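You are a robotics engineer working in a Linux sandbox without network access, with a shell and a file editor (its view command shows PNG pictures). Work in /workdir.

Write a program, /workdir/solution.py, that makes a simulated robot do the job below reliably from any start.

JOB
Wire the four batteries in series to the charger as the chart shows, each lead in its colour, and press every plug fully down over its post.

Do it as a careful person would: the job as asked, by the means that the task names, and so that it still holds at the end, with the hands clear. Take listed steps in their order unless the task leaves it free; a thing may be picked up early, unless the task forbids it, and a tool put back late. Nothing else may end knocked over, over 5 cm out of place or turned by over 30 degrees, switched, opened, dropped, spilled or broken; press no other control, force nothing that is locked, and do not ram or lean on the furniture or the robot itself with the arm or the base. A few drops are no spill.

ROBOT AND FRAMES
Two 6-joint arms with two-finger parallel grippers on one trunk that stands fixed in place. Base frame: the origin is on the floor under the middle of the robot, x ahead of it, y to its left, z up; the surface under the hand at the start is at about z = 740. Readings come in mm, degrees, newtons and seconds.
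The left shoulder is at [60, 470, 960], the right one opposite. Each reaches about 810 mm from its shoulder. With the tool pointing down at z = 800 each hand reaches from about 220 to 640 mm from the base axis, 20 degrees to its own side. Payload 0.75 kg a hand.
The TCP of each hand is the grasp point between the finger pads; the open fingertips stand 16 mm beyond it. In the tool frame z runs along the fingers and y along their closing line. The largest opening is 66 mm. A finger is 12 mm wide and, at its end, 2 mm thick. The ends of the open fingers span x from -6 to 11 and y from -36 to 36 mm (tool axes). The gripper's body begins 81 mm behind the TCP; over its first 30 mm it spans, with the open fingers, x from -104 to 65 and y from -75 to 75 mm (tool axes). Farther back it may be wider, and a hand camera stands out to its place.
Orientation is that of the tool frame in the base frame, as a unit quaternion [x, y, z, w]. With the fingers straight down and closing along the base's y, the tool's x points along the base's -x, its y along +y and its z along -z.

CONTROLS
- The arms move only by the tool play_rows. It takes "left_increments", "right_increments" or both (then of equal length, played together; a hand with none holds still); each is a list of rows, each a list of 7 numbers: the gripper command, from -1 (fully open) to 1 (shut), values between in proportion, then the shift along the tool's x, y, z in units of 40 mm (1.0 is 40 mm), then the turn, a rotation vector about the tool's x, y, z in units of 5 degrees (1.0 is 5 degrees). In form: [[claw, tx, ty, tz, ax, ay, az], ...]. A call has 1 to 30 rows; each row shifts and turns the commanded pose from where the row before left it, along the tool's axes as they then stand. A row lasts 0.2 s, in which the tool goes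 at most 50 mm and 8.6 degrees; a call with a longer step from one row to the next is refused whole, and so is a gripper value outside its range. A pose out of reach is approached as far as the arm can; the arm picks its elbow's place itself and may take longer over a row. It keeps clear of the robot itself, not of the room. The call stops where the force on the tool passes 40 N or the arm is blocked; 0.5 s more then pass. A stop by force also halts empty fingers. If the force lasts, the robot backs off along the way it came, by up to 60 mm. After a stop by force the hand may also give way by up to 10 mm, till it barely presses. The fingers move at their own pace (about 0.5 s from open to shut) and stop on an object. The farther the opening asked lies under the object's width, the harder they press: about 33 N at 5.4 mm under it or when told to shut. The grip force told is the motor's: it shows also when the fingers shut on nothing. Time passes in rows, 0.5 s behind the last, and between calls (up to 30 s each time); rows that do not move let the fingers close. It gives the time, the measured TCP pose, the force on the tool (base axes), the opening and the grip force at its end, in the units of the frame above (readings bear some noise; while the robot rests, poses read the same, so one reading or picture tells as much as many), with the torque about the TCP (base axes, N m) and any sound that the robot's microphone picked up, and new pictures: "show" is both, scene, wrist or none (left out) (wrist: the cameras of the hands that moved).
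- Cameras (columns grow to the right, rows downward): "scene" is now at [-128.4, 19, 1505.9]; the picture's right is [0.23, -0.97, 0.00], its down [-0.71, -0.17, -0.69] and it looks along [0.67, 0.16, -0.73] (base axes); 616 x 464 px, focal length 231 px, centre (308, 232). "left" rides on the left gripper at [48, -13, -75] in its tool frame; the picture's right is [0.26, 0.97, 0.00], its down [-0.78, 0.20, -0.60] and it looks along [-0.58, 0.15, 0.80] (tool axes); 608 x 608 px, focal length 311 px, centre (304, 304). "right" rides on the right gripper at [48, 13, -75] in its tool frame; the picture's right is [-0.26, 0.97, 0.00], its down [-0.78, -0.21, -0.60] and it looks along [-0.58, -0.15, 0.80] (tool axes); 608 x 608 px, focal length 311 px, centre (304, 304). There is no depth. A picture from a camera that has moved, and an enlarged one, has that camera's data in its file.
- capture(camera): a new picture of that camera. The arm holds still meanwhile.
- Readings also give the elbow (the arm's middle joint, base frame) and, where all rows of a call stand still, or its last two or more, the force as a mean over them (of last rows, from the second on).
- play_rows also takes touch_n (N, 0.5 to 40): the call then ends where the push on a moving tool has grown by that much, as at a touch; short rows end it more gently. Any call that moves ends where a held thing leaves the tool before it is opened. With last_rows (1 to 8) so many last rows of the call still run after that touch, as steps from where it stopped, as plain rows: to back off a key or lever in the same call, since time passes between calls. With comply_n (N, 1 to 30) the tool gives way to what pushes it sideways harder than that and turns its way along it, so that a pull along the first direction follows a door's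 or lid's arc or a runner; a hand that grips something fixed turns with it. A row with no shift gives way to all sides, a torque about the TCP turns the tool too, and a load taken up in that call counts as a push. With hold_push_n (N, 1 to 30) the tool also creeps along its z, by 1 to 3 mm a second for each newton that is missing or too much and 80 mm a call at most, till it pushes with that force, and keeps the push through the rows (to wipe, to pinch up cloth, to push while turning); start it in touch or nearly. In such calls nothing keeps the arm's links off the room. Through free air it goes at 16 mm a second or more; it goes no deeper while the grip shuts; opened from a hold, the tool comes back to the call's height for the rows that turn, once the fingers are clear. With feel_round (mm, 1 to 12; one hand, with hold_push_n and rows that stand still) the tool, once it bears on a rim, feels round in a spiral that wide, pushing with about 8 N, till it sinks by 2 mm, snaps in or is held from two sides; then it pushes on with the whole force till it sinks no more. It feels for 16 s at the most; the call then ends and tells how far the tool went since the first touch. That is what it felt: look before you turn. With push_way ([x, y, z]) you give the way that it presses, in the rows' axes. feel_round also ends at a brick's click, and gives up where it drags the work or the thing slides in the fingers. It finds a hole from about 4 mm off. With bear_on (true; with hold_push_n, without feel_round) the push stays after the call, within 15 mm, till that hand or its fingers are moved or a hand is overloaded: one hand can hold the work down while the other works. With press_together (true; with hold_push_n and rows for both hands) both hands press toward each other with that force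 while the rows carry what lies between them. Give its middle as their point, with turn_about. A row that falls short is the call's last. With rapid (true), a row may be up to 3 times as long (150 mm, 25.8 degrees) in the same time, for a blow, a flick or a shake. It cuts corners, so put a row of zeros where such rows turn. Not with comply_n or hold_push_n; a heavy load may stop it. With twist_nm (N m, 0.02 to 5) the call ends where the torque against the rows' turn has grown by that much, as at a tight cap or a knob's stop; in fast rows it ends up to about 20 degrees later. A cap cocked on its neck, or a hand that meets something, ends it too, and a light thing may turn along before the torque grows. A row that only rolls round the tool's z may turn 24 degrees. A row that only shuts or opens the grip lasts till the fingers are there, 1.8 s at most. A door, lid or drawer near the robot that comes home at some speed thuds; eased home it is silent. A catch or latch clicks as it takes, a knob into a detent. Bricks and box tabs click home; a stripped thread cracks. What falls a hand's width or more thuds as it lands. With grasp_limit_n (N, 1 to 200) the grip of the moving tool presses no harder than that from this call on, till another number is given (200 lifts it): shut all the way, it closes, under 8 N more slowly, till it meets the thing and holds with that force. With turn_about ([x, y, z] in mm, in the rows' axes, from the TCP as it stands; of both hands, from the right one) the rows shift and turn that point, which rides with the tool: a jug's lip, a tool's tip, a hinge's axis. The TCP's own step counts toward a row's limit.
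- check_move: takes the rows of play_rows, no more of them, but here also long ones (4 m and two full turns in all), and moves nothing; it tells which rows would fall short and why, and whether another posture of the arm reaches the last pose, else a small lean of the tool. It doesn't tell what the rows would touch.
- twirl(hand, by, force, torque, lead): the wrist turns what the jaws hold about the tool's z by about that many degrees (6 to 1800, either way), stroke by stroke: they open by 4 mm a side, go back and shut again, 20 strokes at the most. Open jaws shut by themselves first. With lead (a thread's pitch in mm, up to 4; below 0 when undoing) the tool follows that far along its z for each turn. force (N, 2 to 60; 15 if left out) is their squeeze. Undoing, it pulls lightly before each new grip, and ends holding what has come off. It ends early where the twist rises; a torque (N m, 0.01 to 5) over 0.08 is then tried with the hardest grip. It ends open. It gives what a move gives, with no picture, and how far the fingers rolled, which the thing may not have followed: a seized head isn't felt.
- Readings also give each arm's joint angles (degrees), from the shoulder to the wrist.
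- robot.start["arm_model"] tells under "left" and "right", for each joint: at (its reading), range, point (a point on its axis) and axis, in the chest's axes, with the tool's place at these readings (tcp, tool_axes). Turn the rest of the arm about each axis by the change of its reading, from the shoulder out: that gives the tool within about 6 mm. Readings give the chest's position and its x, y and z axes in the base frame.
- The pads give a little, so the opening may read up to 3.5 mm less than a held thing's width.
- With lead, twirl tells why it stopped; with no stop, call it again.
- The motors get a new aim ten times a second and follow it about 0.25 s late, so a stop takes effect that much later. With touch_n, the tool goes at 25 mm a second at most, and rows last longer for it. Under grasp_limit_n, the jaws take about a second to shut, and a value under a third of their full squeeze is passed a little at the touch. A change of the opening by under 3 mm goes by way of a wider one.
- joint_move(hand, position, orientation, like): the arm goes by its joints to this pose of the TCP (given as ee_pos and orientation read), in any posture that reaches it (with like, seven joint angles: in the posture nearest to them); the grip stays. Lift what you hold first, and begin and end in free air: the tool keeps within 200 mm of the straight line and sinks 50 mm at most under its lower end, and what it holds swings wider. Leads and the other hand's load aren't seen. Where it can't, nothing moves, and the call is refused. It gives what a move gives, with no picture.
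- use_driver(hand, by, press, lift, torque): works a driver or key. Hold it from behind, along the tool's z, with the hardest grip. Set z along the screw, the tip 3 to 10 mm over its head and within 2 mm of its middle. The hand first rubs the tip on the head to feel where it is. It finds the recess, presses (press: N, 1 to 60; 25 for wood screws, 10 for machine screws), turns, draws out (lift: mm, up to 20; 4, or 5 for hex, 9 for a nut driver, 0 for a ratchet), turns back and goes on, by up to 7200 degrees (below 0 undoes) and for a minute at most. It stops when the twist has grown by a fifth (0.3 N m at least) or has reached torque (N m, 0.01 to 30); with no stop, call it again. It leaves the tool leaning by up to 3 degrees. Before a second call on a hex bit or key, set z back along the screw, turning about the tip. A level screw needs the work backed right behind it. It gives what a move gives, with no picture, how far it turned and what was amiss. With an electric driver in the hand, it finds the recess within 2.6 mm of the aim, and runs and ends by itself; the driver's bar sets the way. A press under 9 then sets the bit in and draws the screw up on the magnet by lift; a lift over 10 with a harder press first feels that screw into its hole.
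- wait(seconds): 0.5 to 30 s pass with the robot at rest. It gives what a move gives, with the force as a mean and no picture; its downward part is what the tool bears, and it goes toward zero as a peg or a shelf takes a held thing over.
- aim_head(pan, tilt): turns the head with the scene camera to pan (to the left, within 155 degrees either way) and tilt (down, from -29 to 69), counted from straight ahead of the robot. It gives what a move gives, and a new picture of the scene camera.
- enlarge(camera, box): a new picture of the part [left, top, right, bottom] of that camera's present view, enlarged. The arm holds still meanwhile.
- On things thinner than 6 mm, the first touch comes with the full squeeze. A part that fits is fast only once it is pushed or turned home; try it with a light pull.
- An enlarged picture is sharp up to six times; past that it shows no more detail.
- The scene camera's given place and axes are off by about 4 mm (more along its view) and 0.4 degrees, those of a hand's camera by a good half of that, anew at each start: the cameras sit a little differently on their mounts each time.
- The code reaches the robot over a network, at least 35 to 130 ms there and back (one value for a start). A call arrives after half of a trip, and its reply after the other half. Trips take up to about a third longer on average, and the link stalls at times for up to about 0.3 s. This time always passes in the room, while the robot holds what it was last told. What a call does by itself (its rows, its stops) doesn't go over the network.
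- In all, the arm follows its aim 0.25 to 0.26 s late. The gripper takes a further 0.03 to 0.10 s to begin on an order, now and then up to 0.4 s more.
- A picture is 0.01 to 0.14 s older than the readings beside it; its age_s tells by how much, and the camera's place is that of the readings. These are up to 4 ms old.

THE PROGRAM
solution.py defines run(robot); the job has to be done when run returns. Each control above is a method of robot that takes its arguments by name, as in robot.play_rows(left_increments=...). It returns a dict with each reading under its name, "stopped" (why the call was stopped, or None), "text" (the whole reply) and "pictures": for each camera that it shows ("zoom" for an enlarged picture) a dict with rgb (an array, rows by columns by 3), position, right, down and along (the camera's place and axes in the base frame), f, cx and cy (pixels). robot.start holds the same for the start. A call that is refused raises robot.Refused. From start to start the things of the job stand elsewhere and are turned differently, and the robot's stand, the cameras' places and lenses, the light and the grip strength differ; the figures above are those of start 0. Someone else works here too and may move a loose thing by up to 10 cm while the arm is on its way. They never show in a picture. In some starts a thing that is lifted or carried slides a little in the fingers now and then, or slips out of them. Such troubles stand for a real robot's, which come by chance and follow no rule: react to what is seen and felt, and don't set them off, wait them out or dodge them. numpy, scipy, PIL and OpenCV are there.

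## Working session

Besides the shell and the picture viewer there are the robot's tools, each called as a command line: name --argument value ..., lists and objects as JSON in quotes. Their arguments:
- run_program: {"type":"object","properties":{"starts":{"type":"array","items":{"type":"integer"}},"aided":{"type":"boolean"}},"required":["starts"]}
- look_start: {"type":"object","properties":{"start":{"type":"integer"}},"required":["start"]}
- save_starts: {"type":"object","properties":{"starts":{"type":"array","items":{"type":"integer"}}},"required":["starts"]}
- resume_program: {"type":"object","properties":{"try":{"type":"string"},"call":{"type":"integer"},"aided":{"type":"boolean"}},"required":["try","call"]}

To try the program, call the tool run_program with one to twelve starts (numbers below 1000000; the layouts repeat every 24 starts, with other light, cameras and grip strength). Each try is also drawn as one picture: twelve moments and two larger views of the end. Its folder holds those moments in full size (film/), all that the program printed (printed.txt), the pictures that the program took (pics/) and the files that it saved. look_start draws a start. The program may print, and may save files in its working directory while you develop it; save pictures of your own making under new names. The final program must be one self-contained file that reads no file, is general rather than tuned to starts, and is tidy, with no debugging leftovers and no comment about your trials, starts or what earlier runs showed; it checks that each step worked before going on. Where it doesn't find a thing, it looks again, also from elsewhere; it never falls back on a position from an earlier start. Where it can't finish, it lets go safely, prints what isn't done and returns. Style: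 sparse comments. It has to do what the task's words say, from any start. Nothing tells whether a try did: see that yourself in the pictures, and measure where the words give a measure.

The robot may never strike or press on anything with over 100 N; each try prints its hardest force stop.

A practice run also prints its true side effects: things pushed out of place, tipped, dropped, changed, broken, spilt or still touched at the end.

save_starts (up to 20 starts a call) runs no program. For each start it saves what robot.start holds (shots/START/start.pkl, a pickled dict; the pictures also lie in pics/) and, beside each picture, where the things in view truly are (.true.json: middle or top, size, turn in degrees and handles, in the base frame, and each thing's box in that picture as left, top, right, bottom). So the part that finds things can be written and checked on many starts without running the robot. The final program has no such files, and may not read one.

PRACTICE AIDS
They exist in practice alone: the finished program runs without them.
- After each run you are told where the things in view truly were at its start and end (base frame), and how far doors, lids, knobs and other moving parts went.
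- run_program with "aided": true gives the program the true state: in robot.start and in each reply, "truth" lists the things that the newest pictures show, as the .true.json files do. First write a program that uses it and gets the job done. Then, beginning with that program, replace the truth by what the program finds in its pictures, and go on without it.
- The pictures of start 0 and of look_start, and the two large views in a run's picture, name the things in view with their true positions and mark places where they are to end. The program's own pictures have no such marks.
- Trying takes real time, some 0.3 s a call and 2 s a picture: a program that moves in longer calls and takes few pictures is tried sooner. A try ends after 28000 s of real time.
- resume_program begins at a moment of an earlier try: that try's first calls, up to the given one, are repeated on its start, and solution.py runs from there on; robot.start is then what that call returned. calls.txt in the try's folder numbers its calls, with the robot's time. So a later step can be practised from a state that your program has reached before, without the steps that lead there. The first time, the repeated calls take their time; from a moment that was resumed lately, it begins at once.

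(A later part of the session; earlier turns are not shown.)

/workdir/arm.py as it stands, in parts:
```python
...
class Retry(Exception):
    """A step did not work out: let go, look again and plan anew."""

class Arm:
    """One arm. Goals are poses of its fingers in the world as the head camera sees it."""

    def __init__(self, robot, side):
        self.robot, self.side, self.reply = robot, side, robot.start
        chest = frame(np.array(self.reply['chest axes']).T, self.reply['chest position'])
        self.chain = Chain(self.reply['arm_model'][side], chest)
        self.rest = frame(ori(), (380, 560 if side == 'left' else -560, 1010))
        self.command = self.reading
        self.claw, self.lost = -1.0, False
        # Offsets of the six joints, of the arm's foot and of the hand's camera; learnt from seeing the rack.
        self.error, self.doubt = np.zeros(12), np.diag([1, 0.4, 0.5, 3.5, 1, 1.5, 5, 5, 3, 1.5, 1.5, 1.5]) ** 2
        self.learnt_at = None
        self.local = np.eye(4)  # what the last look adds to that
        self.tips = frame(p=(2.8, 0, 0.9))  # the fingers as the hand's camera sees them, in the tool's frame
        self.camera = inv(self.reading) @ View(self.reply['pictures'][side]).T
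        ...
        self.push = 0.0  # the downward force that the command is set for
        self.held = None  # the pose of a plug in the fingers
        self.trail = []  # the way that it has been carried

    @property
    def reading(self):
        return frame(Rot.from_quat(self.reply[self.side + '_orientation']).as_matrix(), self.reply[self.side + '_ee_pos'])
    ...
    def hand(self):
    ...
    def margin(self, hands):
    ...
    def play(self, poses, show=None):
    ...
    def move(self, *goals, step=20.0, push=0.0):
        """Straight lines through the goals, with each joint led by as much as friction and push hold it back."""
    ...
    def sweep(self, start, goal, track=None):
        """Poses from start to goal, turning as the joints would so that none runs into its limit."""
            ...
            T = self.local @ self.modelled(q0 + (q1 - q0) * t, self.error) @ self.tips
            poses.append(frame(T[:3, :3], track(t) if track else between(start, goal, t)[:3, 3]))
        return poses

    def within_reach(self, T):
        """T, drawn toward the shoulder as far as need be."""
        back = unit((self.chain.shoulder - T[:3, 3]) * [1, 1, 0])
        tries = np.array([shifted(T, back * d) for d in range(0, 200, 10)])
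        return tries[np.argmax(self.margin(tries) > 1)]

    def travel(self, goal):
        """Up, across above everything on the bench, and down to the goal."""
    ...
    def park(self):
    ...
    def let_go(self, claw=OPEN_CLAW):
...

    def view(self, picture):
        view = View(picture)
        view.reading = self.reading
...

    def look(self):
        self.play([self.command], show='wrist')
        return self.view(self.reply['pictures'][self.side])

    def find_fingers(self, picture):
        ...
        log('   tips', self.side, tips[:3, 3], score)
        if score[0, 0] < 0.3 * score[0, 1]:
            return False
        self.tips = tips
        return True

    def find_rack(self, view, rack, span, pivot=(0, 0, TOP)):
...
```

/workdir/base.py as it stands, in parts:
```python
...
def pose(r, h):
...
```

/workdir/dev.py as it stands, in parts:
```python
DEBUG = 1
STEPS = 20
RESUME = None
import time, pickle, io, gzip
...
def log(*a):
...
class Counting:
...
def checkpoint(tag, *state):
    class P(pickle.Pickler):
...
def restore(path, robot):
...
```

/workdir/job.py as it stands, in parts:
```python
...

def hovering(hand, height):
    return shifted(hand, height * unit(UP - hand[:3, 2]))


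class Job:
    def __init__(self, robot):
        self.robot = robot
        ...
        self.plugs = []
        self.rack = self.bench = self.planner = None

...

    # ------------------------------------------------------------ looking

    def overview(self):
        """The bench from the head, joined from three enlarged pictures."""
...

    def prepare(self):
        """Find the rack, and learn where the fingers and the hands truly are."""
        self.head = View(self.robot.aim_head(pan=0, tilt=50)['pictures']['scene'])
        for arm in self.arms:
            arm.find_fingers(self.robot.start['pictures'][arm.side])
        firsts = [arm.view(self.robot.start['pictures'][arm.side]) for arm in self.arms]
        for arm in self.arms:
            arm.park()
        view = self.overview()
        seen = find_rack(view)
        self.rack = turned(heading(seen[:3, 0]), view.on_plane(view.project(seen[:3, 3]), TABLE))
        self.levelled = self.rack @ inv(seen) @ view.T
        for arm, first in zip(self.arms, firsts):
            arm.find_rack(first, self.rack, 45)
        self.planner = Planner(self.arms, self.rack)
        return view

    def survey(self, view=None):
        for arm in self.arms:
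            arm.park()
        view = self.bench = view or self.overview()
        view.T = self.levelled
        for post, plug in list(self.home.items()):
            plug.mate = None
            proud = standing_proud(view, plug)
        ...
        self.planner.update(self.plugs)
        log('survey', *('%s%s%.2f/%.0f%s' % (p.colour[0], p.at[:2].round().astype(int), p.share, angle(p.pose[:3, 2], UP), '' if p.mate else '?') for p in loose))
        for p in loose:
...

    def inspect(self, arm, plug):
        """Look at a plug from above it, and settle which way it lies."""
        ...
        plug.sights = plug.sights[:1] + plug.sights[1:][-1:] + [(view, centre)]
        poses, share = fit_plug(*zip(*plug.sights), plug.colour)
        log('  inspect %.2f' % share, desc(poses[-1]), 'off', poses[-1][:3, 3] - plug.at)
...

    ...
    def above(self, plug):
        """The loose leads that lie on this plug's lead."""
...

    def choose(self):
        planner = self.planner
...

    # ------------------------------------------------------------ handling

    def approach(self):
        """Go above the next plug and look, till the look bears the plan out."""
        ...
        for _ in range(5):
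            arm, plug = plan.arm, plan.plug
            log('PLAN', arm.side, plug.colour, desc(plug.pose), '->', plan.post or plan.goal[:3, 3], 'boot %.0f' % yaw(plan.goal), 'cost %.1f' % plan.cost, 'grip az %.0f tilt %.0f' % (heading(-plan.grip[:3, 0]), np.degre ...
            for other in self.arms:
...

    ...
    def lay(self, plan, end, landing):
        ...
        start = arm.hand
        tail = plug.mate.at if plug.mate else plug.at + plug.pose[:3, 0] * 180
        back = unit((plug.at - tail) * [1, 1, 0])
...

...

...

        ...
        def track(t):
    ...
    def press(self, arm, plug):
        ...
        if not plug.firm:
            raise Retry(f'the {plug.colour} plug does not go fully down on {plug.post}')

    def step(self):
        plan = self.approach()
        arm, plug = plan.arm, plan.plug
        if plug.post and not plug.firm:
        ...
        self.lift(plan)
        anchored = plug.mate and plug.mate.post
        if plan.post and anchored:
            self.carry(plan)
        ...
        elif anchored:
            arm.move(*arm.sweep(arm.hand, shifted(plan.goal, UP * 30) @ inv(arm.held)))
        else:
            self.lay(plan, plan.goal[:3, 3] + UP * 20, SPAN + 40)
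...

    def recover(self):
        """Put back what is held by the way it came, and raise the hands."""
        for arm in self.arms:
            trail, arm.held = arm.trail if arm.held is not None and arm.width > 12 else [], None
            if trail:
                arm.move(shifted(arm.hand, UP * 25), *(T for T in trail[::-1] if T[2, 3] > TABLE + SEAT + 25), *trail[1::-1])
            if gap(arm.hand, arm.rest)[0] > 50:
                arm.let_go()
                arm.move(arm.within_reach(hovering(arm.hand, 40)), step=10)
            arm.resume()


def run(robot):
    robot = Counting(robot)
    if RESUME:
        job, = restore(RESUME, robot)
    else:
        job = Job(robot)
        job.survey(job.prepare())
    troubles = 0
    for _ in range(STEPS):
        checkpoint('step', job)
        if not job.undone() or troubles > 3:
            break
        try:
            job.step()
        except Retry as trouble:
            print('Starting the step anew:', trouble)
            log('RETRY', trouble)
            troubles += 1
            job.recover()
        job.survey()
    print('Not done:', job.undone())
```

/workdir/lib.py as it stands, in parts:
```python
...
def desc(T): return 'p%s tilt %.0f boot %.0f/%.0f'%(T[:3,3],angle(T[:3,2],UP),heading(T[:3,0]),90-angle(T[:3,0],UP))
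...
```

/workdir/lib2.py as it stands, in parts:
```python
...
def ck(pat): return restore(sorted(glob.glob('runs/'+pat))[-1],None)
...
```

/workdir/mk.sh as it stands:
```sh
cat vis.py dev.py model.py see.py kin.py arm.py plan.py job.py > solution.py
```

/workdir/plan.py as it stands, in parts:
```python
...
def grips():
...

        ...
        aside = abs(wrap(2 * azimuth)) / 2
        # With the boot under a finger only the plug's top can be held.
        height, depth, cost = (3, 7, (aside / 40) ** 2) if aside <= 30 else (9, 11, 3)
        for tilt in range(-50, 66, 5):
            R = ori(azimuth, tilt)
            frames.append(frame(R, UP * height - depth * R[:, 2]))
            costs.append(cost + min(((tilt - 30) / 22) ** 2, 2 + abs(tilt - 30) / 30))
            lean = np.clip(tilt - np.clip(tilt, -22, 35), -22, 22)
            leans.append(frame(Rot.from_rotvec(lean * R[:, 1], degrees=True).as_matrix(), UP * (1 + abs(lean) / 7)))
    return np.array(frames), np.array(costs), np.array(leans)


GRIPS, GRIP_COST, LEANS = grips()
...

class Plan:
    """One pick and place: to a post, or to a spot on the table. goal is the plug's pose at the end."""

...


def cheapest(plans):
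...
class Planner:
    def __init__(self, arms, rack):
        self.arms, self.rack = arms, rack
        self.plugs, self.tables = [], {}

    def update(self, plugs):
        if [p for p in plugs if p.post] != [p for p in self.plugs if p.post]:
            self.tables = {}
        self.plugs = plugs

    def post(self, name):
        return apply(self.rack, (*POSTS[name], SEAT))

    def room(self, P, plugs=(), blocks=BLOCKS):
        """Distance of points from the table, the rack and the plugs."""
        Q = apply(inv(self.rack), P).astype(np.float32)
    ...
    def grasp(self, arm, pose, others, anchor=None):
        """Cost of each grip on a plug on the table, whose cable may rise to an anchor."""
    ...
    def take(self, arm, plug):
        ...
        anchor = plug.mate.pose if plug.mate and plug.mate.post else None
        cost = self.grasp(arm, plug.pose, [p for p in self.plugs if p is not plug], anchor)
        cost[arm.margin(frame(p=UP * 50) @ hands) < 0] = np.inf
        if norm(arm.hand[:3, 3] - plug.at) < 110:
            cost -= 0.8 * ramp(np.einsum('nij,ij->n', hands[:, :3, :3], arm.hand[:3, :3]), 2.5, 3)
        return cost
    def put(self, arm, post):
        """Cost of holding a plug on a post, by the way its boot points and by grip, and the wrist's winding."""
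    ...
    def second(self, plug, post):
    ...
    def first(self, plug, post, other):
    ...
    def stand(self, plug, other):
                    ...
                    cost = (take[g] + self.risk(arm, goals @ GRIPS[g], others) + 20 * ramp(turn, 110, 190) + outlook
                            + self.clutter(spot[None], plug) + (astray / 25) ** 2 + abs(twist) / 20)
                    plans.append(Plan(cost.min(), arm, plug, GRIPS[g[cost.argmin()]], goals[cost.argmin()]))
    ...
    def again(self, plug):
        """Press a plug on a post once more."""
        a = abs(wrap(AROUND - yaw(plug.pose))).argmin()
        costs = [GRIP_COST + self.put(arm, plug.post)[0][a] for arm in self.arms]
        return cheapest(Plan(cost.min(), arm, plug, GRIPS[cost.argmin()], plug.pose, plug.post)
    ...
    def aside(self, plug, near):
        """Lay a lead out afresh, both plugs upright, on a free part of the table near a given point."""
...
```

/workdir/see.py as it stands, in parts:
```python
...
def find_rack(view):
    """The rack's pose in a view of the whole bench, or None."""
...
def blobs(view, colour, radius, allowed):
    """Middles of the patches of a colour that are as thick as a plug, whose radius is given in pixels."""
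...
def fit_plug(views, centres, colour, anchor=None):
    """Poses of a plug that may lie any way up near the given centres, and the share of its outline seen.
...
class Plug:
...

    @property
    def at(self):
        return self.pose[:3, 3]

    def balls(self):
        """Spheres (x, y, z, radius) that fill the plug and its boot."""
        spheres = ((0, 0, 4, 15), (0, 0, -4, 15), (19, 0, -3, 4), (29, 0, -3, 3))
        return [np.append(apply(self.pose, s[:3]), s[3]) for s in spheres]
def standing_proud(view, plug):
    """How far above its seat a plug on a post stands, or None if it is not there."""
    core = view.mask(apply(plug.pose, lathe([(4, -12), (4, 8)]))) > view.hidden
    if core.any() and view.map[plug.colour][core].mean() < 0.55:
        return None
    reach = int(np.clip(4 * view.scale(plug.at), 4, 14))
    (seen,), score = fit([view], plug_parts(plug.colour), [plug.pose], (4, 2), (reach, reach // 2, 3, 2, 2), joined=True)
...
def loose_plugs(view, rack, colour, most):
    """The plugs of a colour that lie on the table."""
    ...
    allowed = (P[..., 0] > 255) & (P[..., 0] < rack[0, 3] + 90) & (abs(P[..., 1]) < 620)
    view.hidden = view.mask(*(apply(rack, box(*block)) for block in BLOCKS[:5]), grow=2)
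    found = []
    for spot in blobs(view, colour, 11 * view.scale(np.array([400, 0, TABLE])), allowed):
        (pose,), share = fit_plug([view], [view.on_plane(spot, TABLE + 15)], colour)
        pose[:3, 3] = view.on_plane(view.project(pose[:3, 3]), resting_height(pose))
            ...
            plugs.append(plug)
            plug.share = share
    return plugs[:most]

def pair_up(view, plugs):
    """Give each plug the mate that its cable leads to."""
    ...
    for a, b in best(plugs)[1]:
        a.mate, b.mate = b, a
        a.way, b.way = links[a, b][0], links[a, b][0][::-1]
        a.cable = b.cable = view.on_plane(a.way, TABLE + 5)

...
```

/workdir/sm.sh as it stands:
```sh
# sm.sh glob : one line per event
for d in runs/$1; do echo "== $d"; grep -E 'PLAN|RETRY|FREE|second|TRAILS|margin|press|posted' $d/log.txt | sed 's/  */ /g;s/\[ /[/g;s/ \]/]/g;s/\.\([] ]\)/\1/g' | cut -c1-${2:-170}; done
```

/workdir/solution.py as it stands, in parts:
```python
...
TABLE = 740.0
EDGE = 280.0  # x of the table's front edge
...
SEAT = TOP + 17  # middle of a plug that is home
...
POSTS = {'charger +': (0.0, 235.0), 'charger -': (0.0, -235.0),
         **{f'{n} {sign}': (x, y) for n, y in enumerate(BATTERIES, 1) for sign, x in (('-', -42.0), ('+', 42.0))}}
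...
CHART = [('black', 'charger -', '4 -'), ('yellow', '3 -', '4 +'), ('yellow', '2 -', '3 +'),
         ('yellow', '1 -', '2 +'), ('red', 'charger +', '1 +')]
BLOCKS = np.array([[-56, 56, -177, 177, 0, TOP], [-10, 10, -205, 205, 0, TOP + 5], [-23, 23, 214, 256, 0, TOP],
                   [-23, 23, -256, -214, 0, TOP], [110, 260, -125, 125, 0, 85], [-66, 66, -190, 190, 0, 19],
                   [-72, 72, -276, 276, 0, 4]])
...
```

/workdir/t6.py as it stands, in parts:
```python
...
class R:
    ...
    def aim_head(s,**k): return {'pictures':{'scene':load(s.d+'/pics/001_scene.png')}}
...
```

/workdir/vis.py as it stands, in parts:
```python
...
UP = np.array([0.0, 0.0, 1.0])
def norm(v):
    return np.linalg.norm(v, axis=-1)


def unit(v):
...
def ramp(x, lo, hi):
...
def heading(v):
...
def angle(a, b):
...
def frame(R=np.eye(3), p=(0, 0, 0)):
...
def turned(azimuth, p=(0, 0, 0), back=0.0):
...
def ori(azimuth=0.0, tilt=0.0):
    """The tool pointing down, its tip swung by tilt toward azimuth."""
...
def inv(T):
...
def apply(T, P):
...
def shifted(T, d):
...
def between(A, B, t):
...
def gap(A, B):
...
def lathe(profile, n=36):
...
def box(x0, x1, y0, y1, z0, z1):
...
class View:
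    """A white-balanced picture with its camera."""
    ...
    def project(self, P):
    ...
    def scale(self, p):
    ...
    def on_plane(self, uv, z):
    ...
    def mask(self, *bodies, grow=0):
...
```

```bash
cd /workdir && cp job.py job_v2.py && cp arm.py arm_v2.py && cp plan.py plan_v2.py && cp see.py see_v2.py && python3 - <<'EOF'
import re
def sub(f, a, b, n=1):
    s = open(f).read()
    assert s.count(a) >= 1, (f, a)
    assert n != 1 or s.count(a) == 1, (f, a, s.count(a))
    open(f, 'w').write(s.replace(a, b))

sub('vis.py', "    return np.linalg.norm(v, axis=-1)\n", "    return np.sqrt(np.einsum('...i,...i', v, v))\n")

# see.py
sub('see.py', '''    """How far above its seat a plug on a post stands, or None if it is not there."""
    core = view.mask(apply(plug.pose, lathe([(4, -12), (4, 8)]))) > view.hidden
    if core.any() and view.map[plug.colour][core].mean() < 0.55:
        return None
''', '''    """How far above its seat a plug on a post stands, or None if the post is bare."""
    core = view.mask(apply(plug.pose, lathe([(4, -12), (4, 8)]))) > 0
    if view.map[plug.colour][core].mean() < 0.55 and view.map['grey'][core].mean() > 0.25:
        return None
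''')
sub('see.py', '''    view.hidden = view.mask(*(apply(rack, box(*block)) for block in BLOCKS[:5]), grow=2)
    found = []
    for spot in blobs(view, colour, 11 * view.scale(np.array([400, 0, TABLE])), allowed):
''', '''    view.hidden |= view.mask(*(apply(rack, box(*block)) for block in BLOCKS[:5]), grow=2)
    found = []
    for spot in blobs(view, colour, 11 * view.scale(np.median(P[allowed > view.hidden], 0)), allowed):
''')
sub('see.py', "            plug.share = share\n", "            plug.share = share  #dev\n")
sub('see.py', "        a.mate, b.mate = b, a\n", "        a.mate, b.mate = b, a\n        a.link = b.link = links[a, b][1]  #dev\n")

# arm.py
sub('arm.py', '''        self.rest = frame(ori(), (380, 560 if side == 'left' else -560, 1010))
''', '''        outward = 1 if side == 'left' else -1
        self.rest = frame(ori(), (380, 560 * outward, 1010))
        self.lookout = frame(ori(), (310, 200 * outward, 1010))
''')
sub('arm.py', '''        self.trail = []  # the way that it has been carried
''', '''        self.trail = []  # the way that it has been carried
        self.find_fingers(self.reply['pictures'][side])
        self.first_view = self.view(self.reply['pictures'][side])
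''')
sub('arm.py', '''        """T, drawn toward the shoulder as far as need be."""
        back = unit((self.chain.shoulder - T[:3, 3]) * [1, 1, 0])
        tries = np.array([shifted(T, back * d) for d in range(0, 200, 10)])
        return tries[np.argmax(self.margin(tries) > 1)]
''', '''        """T, drawn toward the shoulder or away from the trunk as far as need be."""
        ways = unit([(self.chain.shoulder - T[:3, 3]) * [1, 1, 0], UP, (1, 0, 0)])
        tries = np.array([shifted(T, way * d) for d in range(0, 200, 8) for way in ways])
        easy = self.margin(tries) > 1
        return tries[np.argmax(easy)]
''')
sub('arm.py', "            poses.append(frame(T[:3, :3], track(t) if track else between(start, goal, t)[:3, 3]))\n        return poses\n",
 "            poses.append(frame(T[:3, :3], track(t) if track else between(start, goal, t)[:3, 3]))\n        return [self.within_reach(T) for T in poses[:-1]] + [goal]\n")
sub('arm.py', '''        self.play([self.command], show='wrist')
''', '''        before = self.reading  #dev
        self.play([self.command], show='wrist')
        log('   drift %.2f %.2f' % gap(before, self.reading))
''')
sub('arm.py', '''    def view(self, picture):
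''', '''    def put_back(self):
        """Take a held plug back by the way it came."""
        if self.held is not None and self.width > 12:
            trail, self.held = self.trail, None
            self.move(shifted(self.hand, UP * 25), *(T for T in trail[::-1] if T[2, 3] > TABLE + SEAT + 25), *trail[1::-1])

    def withdraw(self):
        if gap(self.hand, self.rest)[0] > 50:
            self.let_go()
            self.move(self.within_reach(hovering(self.hand, 40)), step=10)

    def view(self, picture):
''')
sub('arm.py', '''class Arm:
''', '''def hovering(hand, height):
    return shifted(hand, height * unit(UP - hand[:3, 2]))


class Arm:
''')
sub('arm.py', '''        if score[0, 0] < 0.3 * score[0, 1]:
            return False
        self.tips = tips
        return True
''', '''        if score[0, 0] > 0.3 * score[0, 1]:
            self.tips = tips
''')

# plan.py
sub('plan.py', '''        # With the boot under a finger only the plug's top can be held.
        height, depth, cost = (3, 7, (aside / 40) ** 2) if aside <= 30 else (9, 11, 3)
        for tilt in range(-50, 66, 5):
            R = ori(azimuth, tilt)
''', '''        for tilt in range(-50, 66, 5):
            R = ori(azimuth, tilt)
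            # With the boot under a finger only the plug's top can be held.
            over_boot = 4.3 + 4.7 * abs(R[2, 2]) + 5 * abs(R[2, 0])
            height, depth, cost = (3, 7, (aside / 40) ** 2) if aside <= 30 else (over_boot, 11, 3)
''')
sub('plan.py', '''        self.plugs, self.tables = [], {}

''', '''        self.plugs, self.tables = [], {}
        self.forgive()

    def forgive(self):
        self.blame = {arm: np.zeros(len(GRIPS)) for arm in self.arms}
        self.stood = 0

    def shun(self, plan):
        """Make the grips that are like one that has failed dearer."""
        self.blame[plan.arm] += 2 * ramp(likeness(GRIPS, plan.grip), 2.7, 3)

''')
sub('plan.py', '''        cost = self.grasp(arm, plug.pose, [p for p in self.plugs if p is not plug], anchor)
''', '''        cost = self.grasp(arm, plug.pose, [p for p in self.plugs if p is not plug], anchor) + self.blame[arm]
''')
sub('plan.py', "ramp(np.einsum('nij,ij->n', hands[:, :3, :3], arm.hand[:3, :3]), 2.5, 3)", "ramp(likeness(hands, arm.hand), 2.5, 3)")
sub('plan.py', '''class Plan:
''', '''def likeness(poses, T):
    """3 for a pose that is turned as T is, 2.7 at about 30 degrees from it."""
    return np.einsum('nij,ij->n', poses[:, :3, :3], T[:3, :3])


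class Plan:
''')
sub('plan.py', "(astray / 25) ** 2 + abs(twist) / 20)", "(astray / 25) ** 2 + abs(twist) / 20 + 3 * self.stood)")
sub('plan.py', "costs = [GRIP_COST + self.put(arm, plug.post)[0][a] for arm in self.arms]", "costs = [GRIP_COST + self.put(arm, plug.post)[0][a] + self.blame[arm] for arm in self.arms]")

# job.py
sub('job.py', '''def hovering(hand, height):
    return shifted(hand, height * unit(UP - hand[:3, 2]))


''', '')
s = open('job.py').read()
a, b = s.index('        self.rack = self.bench = self.planner = None'), s.index('    # ------------------------------------------------------------ looking')
s = s[:a] + '''        self.head = self.levelled = self.rack = self.bench = self.planner = self.plan = None

    def undone(self):
        return [post for _, *posts in CHART for post in posts if not (post in self.home and self.home[post].firm)]

    def next_link(self):
        """The colour and posts of the first lead that is not yet in place, and its plug that is, if any."""
        for colour, *posts in CHART:
            plugs = [self.home[post] for post in posts if post in self.home]
            if len(plugs) < 2:
                return colour, posts, plugs[0] if plugs else None

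''' + s[b:]
a, b = s.index('    def prepare(self):'), s.index('        for post, plug in list(self.home.items()):')
s = s[:a] + '''    def prepare(self):
        """Find the rack, and learn from it where the head's camera and the hands truly are."""
        for pan, tilt in ((0, 50), (0, 44), (10, 54), (-10, 54)):
            self.head = View(self.robot.aim_head(pan=pan, tilt=tilt)['pictures']['scene'])
            view = self.overview()
            seen = find_rack(view)
            if seen is not None:
                break
        else:
            raise Retry('the batteries are not in sight')
        self.rack = turned(heading(seen[:3, 0]), view.on_plane(view.project(seen[:3, 3]), TABLE))
        self.levelled = self.rack @ inv(seen) @ view.T
        for arm in self.arms:
            arm.find_rack(arm.first_view, self.rack, 45)
        self.planner = Planner(self.arms, self.rack)
        return view

    def survey(self):
        """With the hands out of the way, see that no plug has risen from its post and where the others lie."""
        for arm in self.arms:
            arm.park()
        view = self.bench = self.overview() if self.planner else self.prepare()
        view.T = self.levelled
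''' + s[b:]
a, b = s.index("        log('survey'"), s.index('    def inspect(')
s = s[:a] + '''        log('survey', *('%s%s%.2f/%.0f%s' % (p.colour[0], p.at[:2].round().astype(int), p.share, angle(p.pose[:3, 2], UP), '~%.1f' % p.link if p.mate else '?') for p in loose))
        for p in loose:  #dev
            if p.mate and p.mate.post: log('  FREE', p.mate.post, 'D %.0f az %.0f' % (norm((p.at - p.mate.at)[:2]), heading(p.at - p.mate.at)), desc(p.pose), 'share %.2f link %.2f' % (p.share, p.link))

    def search(self):
        """If the head does not see the plug that is needed next, look for it with the hands' cameras."""
        colour, _, anchor = self.next_link()
        for arm in self.arms:
            if anchor.mate if anchor else any(p.colour == colour and not p.post for p in self.plugs):
                return
            arm.travel(arm.lookout)
            view = arm.look()
            arm.find_rack(view, self.rack, 45)
            arm.park()
            found = [plug for plug in loose_plugs(view, self.rack, colour, 6)
                     if all(norm(plug.at - p.at) > 30 for p in self.plugs)][:1]
            log('  search', arm.side, *(desc(p.pose) for p in found))
            if anchor:
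                pair_up(view, found + [anchor])
            self.plugs += found

''' + s[b:]
s = s.replace("poses, share = fit_plug(*zip(*plug.sights), plug.colour)", "poses, share = fit_plug(*zip(*plug.sights), plug.colour, plug.anchor)")
a, b = s.index('    def choose(self):'), s.index('    # ------------------------------------------------------------ handling')
s = s[:a] + '''    def close_link(self, anchor, other):
        """Bring the free plug to the other post; failing that, stand it up or lay the whole lead anew."""
        planner = self.planner
        if anchor.mate:
            plan = planner.second(anchor.mate, other)
            if plan.cost > 11:
                stand = planner.stand(anchor.mate, other)
                log('  second %.1f stand %.1f' % (plan.cost, stand.cost))
                if stand.cost < min(plan.cost + 2, 20):
                    return stand
            if plan.cost < 17:
                return plan
        return planner.first(anchor, anchor.post, other)

    def open_link(self, colour, posts):
        """Bring a lead's first plug to a post; failing that, lay that lead or one lying on it elsewhere."""
        planner = self.planner
        ends = [p for p in self.plugs if p.colour == colour and not p.post]
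        free = [p for p in ends if not (p.mate and self.above(p))]
        orders = [(a, b) for a, b in (posts, posts[::-1]) if POSTS[a][0] <= 0]
        plans = [planner.first(p, *order) for p in free for order in orders]
        for plan in plans if colour == 'yellow' else ():
            # Leads are used up from the right, as the posts are; one whose other end may lie on the rack goes first.
            plan.cost += (plan.plug.at[1] + plan.plug.mate.at[1]) / 300 if plan.plug.mate else -4
        plan = cheapest(plans)
        if plan.cost < 20:
            return plan
        if free:
            return cheapest(planner.aside(p, planner.post(posts[0]) * [0.72, 0.7, 1]) for p in free)
        return cheapest(planner.aside(p, (p.at + p.mate.at) / 2) for end in ends for p in self.above(end))

    def choose(self):
        for plug in self.home.values():
            if not plug.firm:
                return self.planner.again(plug)
        colour, posts, anchor = self.next_link()
        plan = self.close_link(anchor, posts[posts[0] == anchor.post]) if anchor else self.open_link(colour, posts)
        if plan.cost == np.inf:
            raise Retry(f'no way to take a {colour} lead')
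        return plan

''' + s[b:]
s = s.replace('''            arm, plug = plan.arm, plan.plug
            log('PLAN\'''', '''            self.plan, arm, plug = plan, plan.arm, plan.plug
            log('PLAN\'''')
s = s.replace("tail = plug.mate.at if plug.mate else plug.at + plug.pose[:3, 0] * 180", "tail = plug.mate.at if plug.mate else np.array([EDGE + 10, plug.at[1], TABLE])")
s = s.replace('''            raise Retry(f'the {plug.colour} plug does not go fully down on {plug.post}')
''', '''            raise Retry(f'the {plug.colour} plug does not go fully down on {plug.post}')
        self.planner.forgive()
''')
s = s.replace('''        plan = self.approach()
''', '''        if self.next_link():
            self.search()
        plan = self.plan = self.approach()
''')
s = s.replace("        anchored = plug.mate and plug.mate.post\n", "        anchored = plug.anchor is not None\n")
s = s.replace('''            arm.move(*arm.sweep(arm.hand, shifted(plan.goal, UP * 30) @ inv(arm.held)))
''', '''            self.planner.stood += 1
            arm.move(*arm.sweep(arm.hand, shifted(plan.goal, UP * 30) @ inv(arm.held)))
''')
a = s.index('    def recover(self):')
s = s[:a] + '''    def recover(self):
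        """Put back what is held and get the hands clear, as far as each move allows."""
        if self.plan:
            self.planner.shun(self.plan)
        for arm in self.arms:
            for action in (arm.put_back, arm.withdraw, arm.resume, arm.park):
                try:
                    action()
                except (Retry, self.robot.Refused) as trouble:
                    print('While getting clear:', trouble)


def run(robot):
    robot = Counting(robot)  #dev
    job = Job(robot)
    if RESUME: job = restore(RESUME, robot)[0]  #dev
    for _ in range(MOST_STEPS):
        job.plan = None
        if job.planner: checkpoint('step', job)
        if len(TROUBLES) > MOST_TROUBLES: break  #dev
        try:
            job.survey()
            if not job.undone():
                print('All plugs are down on their posts.')
                return
            checkpoint('plan', job)
            job.step()
        except Exception as trouble:
            print('Starting the step anew:', trouble)
            note(trouble)  #dev
            job.recover()
    for arm in job.arms:
        arm.park()
    print('Not done: no plug is known to be fully down on', ', '.join(job.undone()))
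'''
open('job.py', 'w').write(s)
sub('see.py', '''    def balls(self):
''', '''    @property
    def anchor(self):
        """Where the other end of its lead is, if that is on a post."""
        return self.mate.at if self.mate and self.mate.post else None

    def balls(self):
''')
sub('dev.py', 'STEPS = 20\n', '''MOST_STEPS = 26
MOST_TROUBLES = 7
TROUBLES = []
def note(e):
    import traceback
    TROUBLES.append(e); log('RETRY', e if isinstance(e, Retry) else 'BUG ' + traceback.format_exc())
''')
EOF
sh mk.sh && python3 -c "import ast;ast.parse(open('solution.py').read())" && cat lib.py t4.py | head -70; ls shots | tr '\n' ' '
```

```text
import pickle,time,glob,json,os,sys
for _f in ('vis.py','model.py','see.py','kin.py','arm.py'): exec(compile(open(_f).read(),_f,'exec'))
from u import load
from mont import mont
np.set_printoptions(precision=1, suppress=True, linewidth=220)
def canvas(view,scale=1):
    return cv2.resize(np.clip(view.rgb[:,:,::-1]*170,0,255).astype(np.uint8),None,fx=scale,fy=scale,interpolation=cv2.INTER_CUBIC)
def draw(view,parts,T,scale=1,img=None,col=(255,0,255)):
    if img is None: img=canvas(view,scale)
    for P,a,b in parts:
        pts,n=outline(view,apply(T,P))
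        if not len(pts): continue
        uv=view.project(pts)
        e,w=find_edges(view,uv,n,a,b,2)
        for p,ee,ww in zip(uv,e,w):
            if abs(p).max()<3000: cv2.circle(img,tuple(np.round((p+.5)*scale-.5).astype(int)),1 if scale>1.5 else 0,(255,255,0) if ww>.5 and abs(ee)<1.5 else col,-1)
    return img
def desc(T): return 'p%s tilt %.0f boot %.0f/%.0f'%(T[:3,3],angle(T[:3,2],UP),heading(T[:3,0]),90-angle(T[:3,0],UP))
DEBUG=os.environ.get('D')
exec(open('lib.py').read())
ims=[]
for d in sorted(glob.glob(sys.argv[1])):
    tiles=[load(f) for f in sorted(glob.glob(d+'/pics/*zoom.png'))[:3]]
    v=View({**tiles[0],'rgb':np.hstack([t['rgb'] for t in tiles])})
    t=time.time();rack=find_rack(v);print(d,'rack',rack[:3,3],Rot.from_matrix(rack[:3,:3]).as_rotvec(degrees=True),time.time()-t)
    level=turned(heading(rack[:3,0]),v.on_plane(v.project(rack[:3,3]),TABLE))
    v.T=level@inv(rack)@v.T;rack=level
    s=int(d.split('start')[1])%24
    tr=[t for t in json.load(open(f'shots/{s}/pics/000_scene.true.json'))['things'] if 'plug' in t['name']]
    ax=np.array([np.array(t['centre'])-4.5*toward(t['yaw']) for t in tr])
    img=draw(v,RACK,rack);plugs=[]
    for c,n in (('red',2),('yellow',6),('black',2)):
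        t=time.time();ps=loose_plugs(v,rack,c,9);plugs+=ps[:n]
        for p in ps:
            k=norm(ax-p.at).argmin()
            print('  ',c,'%.2f'%p.share,desc(p.pose),'err',p.at-ax[k],round(wrap(heading(p.pose[:3,0])-tr[k]['yaw'])));draw(v,plug_parts(c),p.pose,1,img)
        print('  time %.1f'%(time.time()-t))
    pair_up(v,plugs)
    leads=[p for p in plugs if p.mate and p.at[1]>p.mate.at[1]]
    for p in leads:
        cv2.polylines(img,[np.round(p.way).astype(np.int32)],False,(255,0,0),1)
        for q in leads:
            if p is not q and lies_under(v,p,q): print('   ',p.colour,p.at,'under',q.colour,q.at)
    ims.append(img[:,250:-250])
mont(ims,1,'viz/a.png',1)
0 1 10 11 12 13 14 15 16 17 18 19 2 20 21 22 23 3 4 5 6 7 8 9 
```

```bash
cd /workdir && cat > t15.py <<'EOF'
exec(open('lib2.py').read())
import cProfile,pstats
LOG=sys.stdout
for pat in sys.argv[1:]:
    job=ck(pat)[0]
    job.planner.forgive()
    for a in job.arms: a.lookout=frame(ori(), (310, 200 * (1 if a.side=='left' else -1), 1010)); print(a.margin(a.lookout))
    bench=job.bench; bench.hidden[:]=0
    job.overview=lambda: bench
    for a in job.arms: a.park=lambda:None
    t=time.time(); job.survey(); print('survey %.1f'%(time.time()-t))
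    pr=cProfile.Profile(); pr.enable()
    t=time.time(); plan=job.choose(); print('choose %.1f'%(time.time()-t), plan.cost, plan.arm.side, plan.post)
    pr.disable()
    if pat==sys.argv[1]: pstats.Stats(pr).sort_stats('tottime').print_stats(6)
EOF
python3 t15.py '027*/ck_0006*' '027*/ck_0382*' '027*/ck_0442*' 2>&1 | cut -c1-260
```

```text
42.105256907128236
40.35297580626168
   6 survey r[443 376]0.80/4~0.9 r[432 157]0.77/2~0.9 y[330 256]0.81/2~0.9 y[306  37]0.81/1~0.9 y[ 370 -180]0.79/2~0.9 y[435 -56]0.79/3~0.9 y[387 158]0.79/2~0.9 y[372  40]0.78/2~0.9 b[ 378 -245]0.77/2~0.8 b[ 505 -423]0.77/5~0.8
survey 6.1
choose 10.2 0.33802002589001157 right 4 -
         98510 function calls (98464 primitive calls) in 10.150 seconds

   Ordered by: internal time
   List reduced from 171 to 6 due to restriction <6>

   ncalls  tottime  percall  cumtime  percall filename:lineno(function)
      150    2.073    0.014    3.892    0.026 <string>:1049(room)
     3964    1.679    0.000    1.679    0.000 {built-in method numpy._core._multiarray_umath.c_einsum}
       50    1.614    0.032    4.238    0.085 <string>:1074(grasp)
      124    1.137    0.009    1.198    0.010 <string>:687(solve)
      884    0.896    0.001    0.898    0.001 <string>:64(apply)
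       54    0.805    0.015    5.349    0.099 <string>:1060(risk)


41.98290539769421
40.707195179595814
 382    proud 4 - -1.3 [-0.7 -0.1 -0.7] [22.7 41. ] core 0.99
 382    proud charger - -1.4 [-0.5  0.1 -1. ] [18.4 38. ] core 0.99
 382    proud 3 - -1.2 [-0.8 -0.  -0.5] [25.1 37. ] core 1.00
 382    proud 4 + -1.4 [-0.4  0.2 -1.1] [22.9 31. ] core 1.00
 382    proud 2 - -1.2 [-0.6 -0.1 -0.7] [30.5 38. ] core 1.00
 382    proud 3 + -1.0 [-0.6 -0.1 -0.5] [22.4 33. ] core 1.00
 382    proud 1 - -1.3 [-0.7 -0.2 -0.7] [31.1 36. ] core 1.00
 382 survey r[443 376]0.80/4~0.9 r[432 157]0.78/2~0.9 y[347  57]0.64/90~0.9
 382   FREE 1 - D 182 az -153 p[347.5  56.9 751. ] tilt 90 boot 107/87 share 0.64 link 0.94
survey 2.8
 382   second 14.0 stand 16.3
choose 4.5 13.974900674340986 left 2 +
42.05406287645761
40.707195179595814
 442    proud 4 - -1.3 [-0.8 -0.1 -0.7] [23. 41.] core 0.99
 442    proud charger - -1.4 [-0.5  0.1 -1. ] [18.3 38. ] core 0.99
 442    proud 3 - -1.2 [-0.8 -0.  -0.5] [25.5 37. ] core 1.00
 442    proud 4 + -1.4 [-0.4  0.2 -1.1] [22.9 31. ] core 1.00
 442    proud 2 - -1.2 [-0.6 -0.  -0.7] [30.3 38. ] core 1.00
 442    proud 3 + -1.0 [-0.6 -0.1 -0.5] [22.3 33. ] core 1.00
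 442    proud 1 - -1.3 [-0.7 -0.1 -0.8] [31. 35.] core 1.00
 442 survey r[443 376]0.80/4~0.9 r[432 157]0.78/2~0.9 y[361  62]0.71/90~0.9
 442   FREE 1 - D 168 az -152 p[361.1  61.7 751. ] tilt 90 boot 107/77 share 0.71 link 0.95
survey 2.0
choose 1.2 9.075616901613413 left 2 +
```

run_program --starts '[50]'

```text
start 50: the program ran to its end; ended at 1019 s after 522 calls; force stops 1, the hardest at 40 N; side effects: none; picture: runs/032_start50/film.png
truly, at the start (base frame, mm): red lead middle [447.0, 259.0, 746.0]; red plug middle [448.0, 364.0, 755.0], turned -93.0 degrees; red plug middle [437.0, 154.0, 755.0], turned 87.0 degrees; yellow lead middle [318.0, 140.0, 746.0]; yellow plug middle [334.0, 244.0, 755.0], turned -96.0 degrees; yellow plug middle [310.0, 35.0, 755.0], turned 84.0 degrees; yellow lead middle [419.0, 45.0, 746.0]; yellow plug middle [392.0, 147.0, 755.0], turned -77.0 degrees; yellow plug middle [438.0, -59.0, 755.0], turned 103.0 degrees; yellow lead middle [370.0, -77.0, 746.0]; yellow plug middle [376.0, 28.0, 755.0], turned -91.0 degrees; yellow plug middle [374.0, -183.0, 755.0], turned 89.0 degrees; black lead middle [449.0, -339.0, 746.0]; black plug middle [384.0, -256.0, 755.0], turned -55.0 degrees; black plug middle [506.0, -428.0, 755.0], turned 125.0 degrees
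truly, at the end (base frame, mm): red lead middle [447.0, 259.0, 746.0]; red plug middle [448.0, 364.0, 755.0], turned -93.0 degrees; red plug middle [437.0, 154.0, 755.0], turned 87.0 degrees; yellow lead middle [427.0, -45.0, 813.0]; yellow plug middle [370.0, -13.0, 756.0], turned -102.0 degrees; yellow plug middle [509.0, -56.0, 850.0], turned 155.0 degrees; yellow lead middle [455.0, -124.0, 812.0]; yellow plug middle [409.0, -169.0, 755.0], turned 79.0 degrees; yellow plug middle [539.0, -86.0, 846.0], turned -141.0 degrees; yellow lead middle [493.0, -144.0, 824.0]; yellow plug middle [427.0, -134.0, 756.0], turned 7.0 degrees; yellow plug middle [592.0, -152.0, 850.0], turned 174.0 degrees; black lead middle [499.0, -240.0, 852.0]; black plug middle [512.0, -157.0, 850.0], turned -100.0 degrees; black plug middle [551.0, -247.0, 850.0], turned -147.0 degrees
Starting the step anew: the black plug does not go fully down on charger -
solution.py:599: RuntimeWarning: Mean of empty slice.
  log('   posted', plug.post, seen[:3, 3] - plug.at, 'lean', seen[:2, 2] * 57.3, '%.0f/%.0f' % (hits, n), 'core %.2f' % view.map[plug.colour][core].mean())
  ret = ret.dtype.type(ret / rcount)
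Starting the step anew: the yellow plug did not stay on 4 +
Starting the step anew: the right arm stopped: stopped in row 8 (right hand): the held thing left the tool; the commanded pose is now the measured one
Starting the step anew: the right arm cannot go that way
Starting the step anew: the right arm cannot go that way
Starting the step anew: the right arm cannot go that way
Starting the step anew: the right arm cannot go that way
Starting the step anew: the right arm cannot go that way
While getting clear: the right arm stopped: stopped in row 1 (right hand): the force on the tool passed its limit at 40 N (the readings are from after the stop); the commanded pose is now the measured one
Not done: no plug is known to be fully down on 4 +, 2 -, 3 +, 1 -, 2 +, charger +, 1 +
```

```bash
cd /workdir; sh sm.sh '032*' 200; grep drift runs/032*/log.txt | awk '{print $3}' | sort -n | awk '{a[NR]=$1} END{print a[int(NR*.5)],a[int(NR*.9)],a[int(NR*.98)],a[NR]}'
```

```text
== runs/032_start50
 6 PLAN right black p[382.9 -253.9 755.5] tilt 3 boot -56/2 -> 4 - boot -100 cost 0.3 grip az 180 tilt 30 [21 44 99 33 50 -131]
 38 posted 4 - [0.4 1 -0.6] lean [1.6 4.3] 48/60 core 1.00
 44 posted 4 - [0.4 1.1 -1.2] lean [-0.2 -0.2] 33/43 core 1.00
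 44 press [-0.6 0.4 0.5] F [4 2.1 31.4]
 50 FREE 4 - D 185 az -98 p[490.1 -337.9 751] tilt 90 boot 43/67 share 0.66 link 0.84
 50 second 13.3 stand 14.9
 50 PLAN right black p[490.1 -337.9 751] tilt 90 boot 43/67 -> [431.4 -300 757.9] boot 60 cost 14.9 grip az 20 tilt -35 [3 77 45 32 101 -136]
 53 PLAN right black p[490.1 -337.9 751] tilt 90 boot 41/69 -> charger - boot -150 cost 7.2 grip az -160 tilt 50 [5 67 59 25 84 43]
 82 posted charger - [1.3 1.3 -1.1] lean [-2.9 -1.4] 59/72 core 1.00
 88 posted charger - [2.8 2.9 -2.2] lean [-1.1 -0] 53/65 core 1.00
 88 press [-1.9 6.8 -0.9] F [-7.2 -2.2 26.4]
 92 posted charger - [1.9 1.8 -1.8] lean [-1.9 -1.2] 53/70 core 1.00
 98 posted charger - [2.7 2.8 -2.2] lean [-1 -0.4] 49/63 core 1.00
 98 press [-1.2 4.1 -0.8] F [-4.2 -1.9 34.8]
 100 RETRY the black plug does not go fully down on charger -
 106 PLAN right black p[557.3 -247.1 850] tilt 0 boot -163/0 -> charger - boot -163 cost 0.1 grip az 180 tilt 25 [28 41 78 -11 36 14]
 111 posted charger - [0.5 0 -2.1] lean [3.9 0.3] 36/61 core 1.00
 117 posted charger - [0.6 0 -2] lean [3.2 0] 25/45 core 1.00
 117 press [-0 0.7 0.1] F [-1.2 -0.5 20.4]
 123 PLAN right yellow p[377.6 30.7 755.3] tilt 2 boot -88/1 -> 3 - boot -140 cost 2.5 grip az 180 tilt 30 [54 61 64 26 35 -62]
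 154 posted 3 - [-0.4 -0 1.8] lean [0.4 1.6] 84/102 core 1.00
 160 posted 3 - [-0.5 -0.3 -0.4] lean [-0 0.1] 70/84 core 1.00
 160 press [-0.4 -0.9 0.1] F [-3.3 -3.1 29.4]
 166 FREE 3 - D 180 az -147 p[365.1 -157.4 751] tilt 90 boot 72/87 share 0.70 link 0.96
 166 PLAN right yellow p[365.1 -157.4 751] tilt 90 boot 72/87 -> 4 + boot -170 cost 8.9 grip az -0 tilt -40 [69 54 95 -73 56 138]
 168 second 12.3 stand 21.3
 194 posted 4 + [0 0 0] lean [0 0] 0/0 core nan
 194 RETRY the yellow plug did not stay on 4 +
 207 PLAN right yellow p[515.6 -59.5 850] tilt 0 boot -139/0 -> 3 - boot -140 cost 3.1 grip az 180 tilt 30 [44 51 62 -6 37 3]
 218 RETRY the right arm stopped: stopped in row 8 (right hand): the held thing left the tool; the commanded pose is now the measured one
 225 PLAN right yellow p[440.4 -65.3 755.6] tilt 3 boot 99/-1 -> 3 - boot -130 cost 5.1 grip az -150 tilt 20 [56 71 41 -28 75 115]
 263 posted 3 - [-0.4 -0.2 0.9] lean [0.9 3.3] 81/98 core 1.00
 269 posted 3 - [-0.1 -0.1 -0.5] lean [0.7 1.8] 65/80 core 1.00
 269 press [-2 -0.8 0.1] F [-0.5 1 24.8]
 275 FREE 3 - D 184 az -133 p[390 -193.6 751] tilt 90 boot 88/58 share 0.63 link 0.97
 275 PLAN right yellow p[390 -193.6 751] tilt 90 boot 88/58 -> 4 + boot -160 cost 9.7 grip az -30 tilt -40 [61 48 111 -103 44 151]
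 284 margin -15.369372276957165 [34 73 -0 -9 104 -126]
 284 RETRY the right arm cannot go that way
 292 FREE 3 - D 176 az -136 p[389 -181.9 751] tilt 90 boot 89/41 share 0.66 link 0.98
 292 PLAN right yellow p[389 -181.9 751] tilt 90 boot 89/41 -> 4 + boot -150 cost 9.8 grip az -50 tilt -40 [63 47 112 -104 44 154]
 303 TRAILS [-8.3 7.1 -9.4] [-15.7 -10.7 -4.1]
 310 margin -4.783995797054388 [32 44 76 2 15 176]
 310 RETRY the right arm cannot go that way
 320 FREE 3 - D 170 az -136 p[392.7 -176.8 751] tilt 90 boot 65/65 share 0.62 link 0.97
 320 second inf stand inf
 320 PLAN right yellow p[515.6 -59.5 850] tilt 0 boot -129/0 -> 3 - boot -130 cost 3.5 grip az 180 tilt 30 [42 52 61 4 38 -15]
 322 second inf stand inf
 352 posted 3 - [-0.4 -0.1 0.4] lean [0.8 0.8] 88/103 core 1.00
 358 posted 3 - [-0.4 -0.1 -0.6] lean [-0.3 0.1] 71/85 core 1.00
 358 press [-0.7 -1.3 0.1] F [-8.4 -9.9 29.8]
 364 FREE 3 - D 151 az -129 p[419.7 -176.1 751] tilt 90 boot 81/88 share 0.71 link 0.79
 364 second inf stand inf
 364 PLAN right yellow p[515.6 -59.5 850] tilt 0 boot -129/0 -> 3 - boot -130 cost 3.4 grip az 180 tilt 30 [42 52 61 3 38 -14]
 366 second inf stand inf
 380 margin -9.09754192940718 [43 77 -0 0 98 -20]
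 380 RETRY the right arm cannot go that way
 380 margin -1.6609602916259518 [42 66 13 1 96 -25]
 382 TRAILS [6.4 6.7 27.5] [-1.8 0.4 16.6]
 388 PLAN left yellow p[310.8 28 755.3] tilt 1 boot 79/0 -> 3 - boot 150 cost 6.5 grip az 170 tilt 40 [-47 51 89 -69 37 115]
 427 posted 3 - [-0.3 0.1 -0.4] lean [0.9 -1.4] 74/109 core 1.00
 433 posted 3 - [-0.2 0.1 -0.6] lean [0.8 -0.8] 70/94 core 1.00
 433 press [-1.2 0.1 -0.1] F [-7.4 7.8 26.7]
 439 FREE 3 - D 181 az 161 p[344.3 0 751] tilt 90 boot -52/18 share 0.65 link 0.95
 439 second 12.4 stand 12.5
 439 PLAN left yellow p[344.3 0 751] tilt 90 boot -52/18 -> [357.7 -2.1 759.1] boot -20 cost 12.5 grip az -110 tilt 60 [-70 74 37 24 81 64]
 442 second 11.1 stand 13.5
 442 PLAN right yellow p[344.3 0 751] tilt 90 boot -54/24 -> 4 + boot 120 cost 11.1 grip az 70 tilt -45 [71 53 91 -101 26 120]
 458 margin -5.023359794654529 [33 45 86 -180 12 8]
 458 RETRY the right arm cannot go that way
 466 FREE 3 - D 166 az 161 p[358.2 -6.6 751] tilt 90 boot -75/54 share 0.65 link 0.96
 466 PLAN right yellow p[358.2 -6.6 751] tilt 90 boot -75/54 -> 4 + boot 150 cost 10.2 grip az 40 tilt -45 [74 58 79 -75 43 112]
 486 margin 0.25667783948216716 [37 45 82 -108 14 -62]
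 488 margin 0.004777589459024512 [37 46 82 -108 14 -61]
 489 TRAILS [4.5 1.2 12.2] [-8.9 -5.4 12.8]
 490 margin -0.09589669423725411 [37 44 82 -103 14 -67]
 492 margin -0.10891963709821262 [37 44 82 -102 14 -67]
 494 margin -0.026563277792030604 [37 46 82 -109 14 -61]
 496 margin -0.1439900380632325 [37 45 81 -100 14 -70]
 498 margin -0.31622366547545805 [36 45 81 -101 13 -69]
 500 margin -0.12598445923762527 [36 46 81 -108 14 -62]
 501 TRAILS [4.5 2.7 10.9] [-7.7 -4.7 19.5]
 502 margin -0.07480138474351665 [37 44 82 -102 14 -67]
 504 margin -0.20905315194529686 [37 44 82 -101 13 -69]
 507 TRAILS [4.6 2.3 15.3] [-7 -4.6 22.6]
 513 TRAILS [4 0.7 15.3] [-4.1 -3.1 23.7]
 516 margin -3.187984844125649 [36 48 87 -158 24 -17]
 516 RETRY the right arm cannot go that way
 516 margin -0.25701564847106734 [36 45 81 -100 13 -70]
0.20 0.42 0.96 1.48
```

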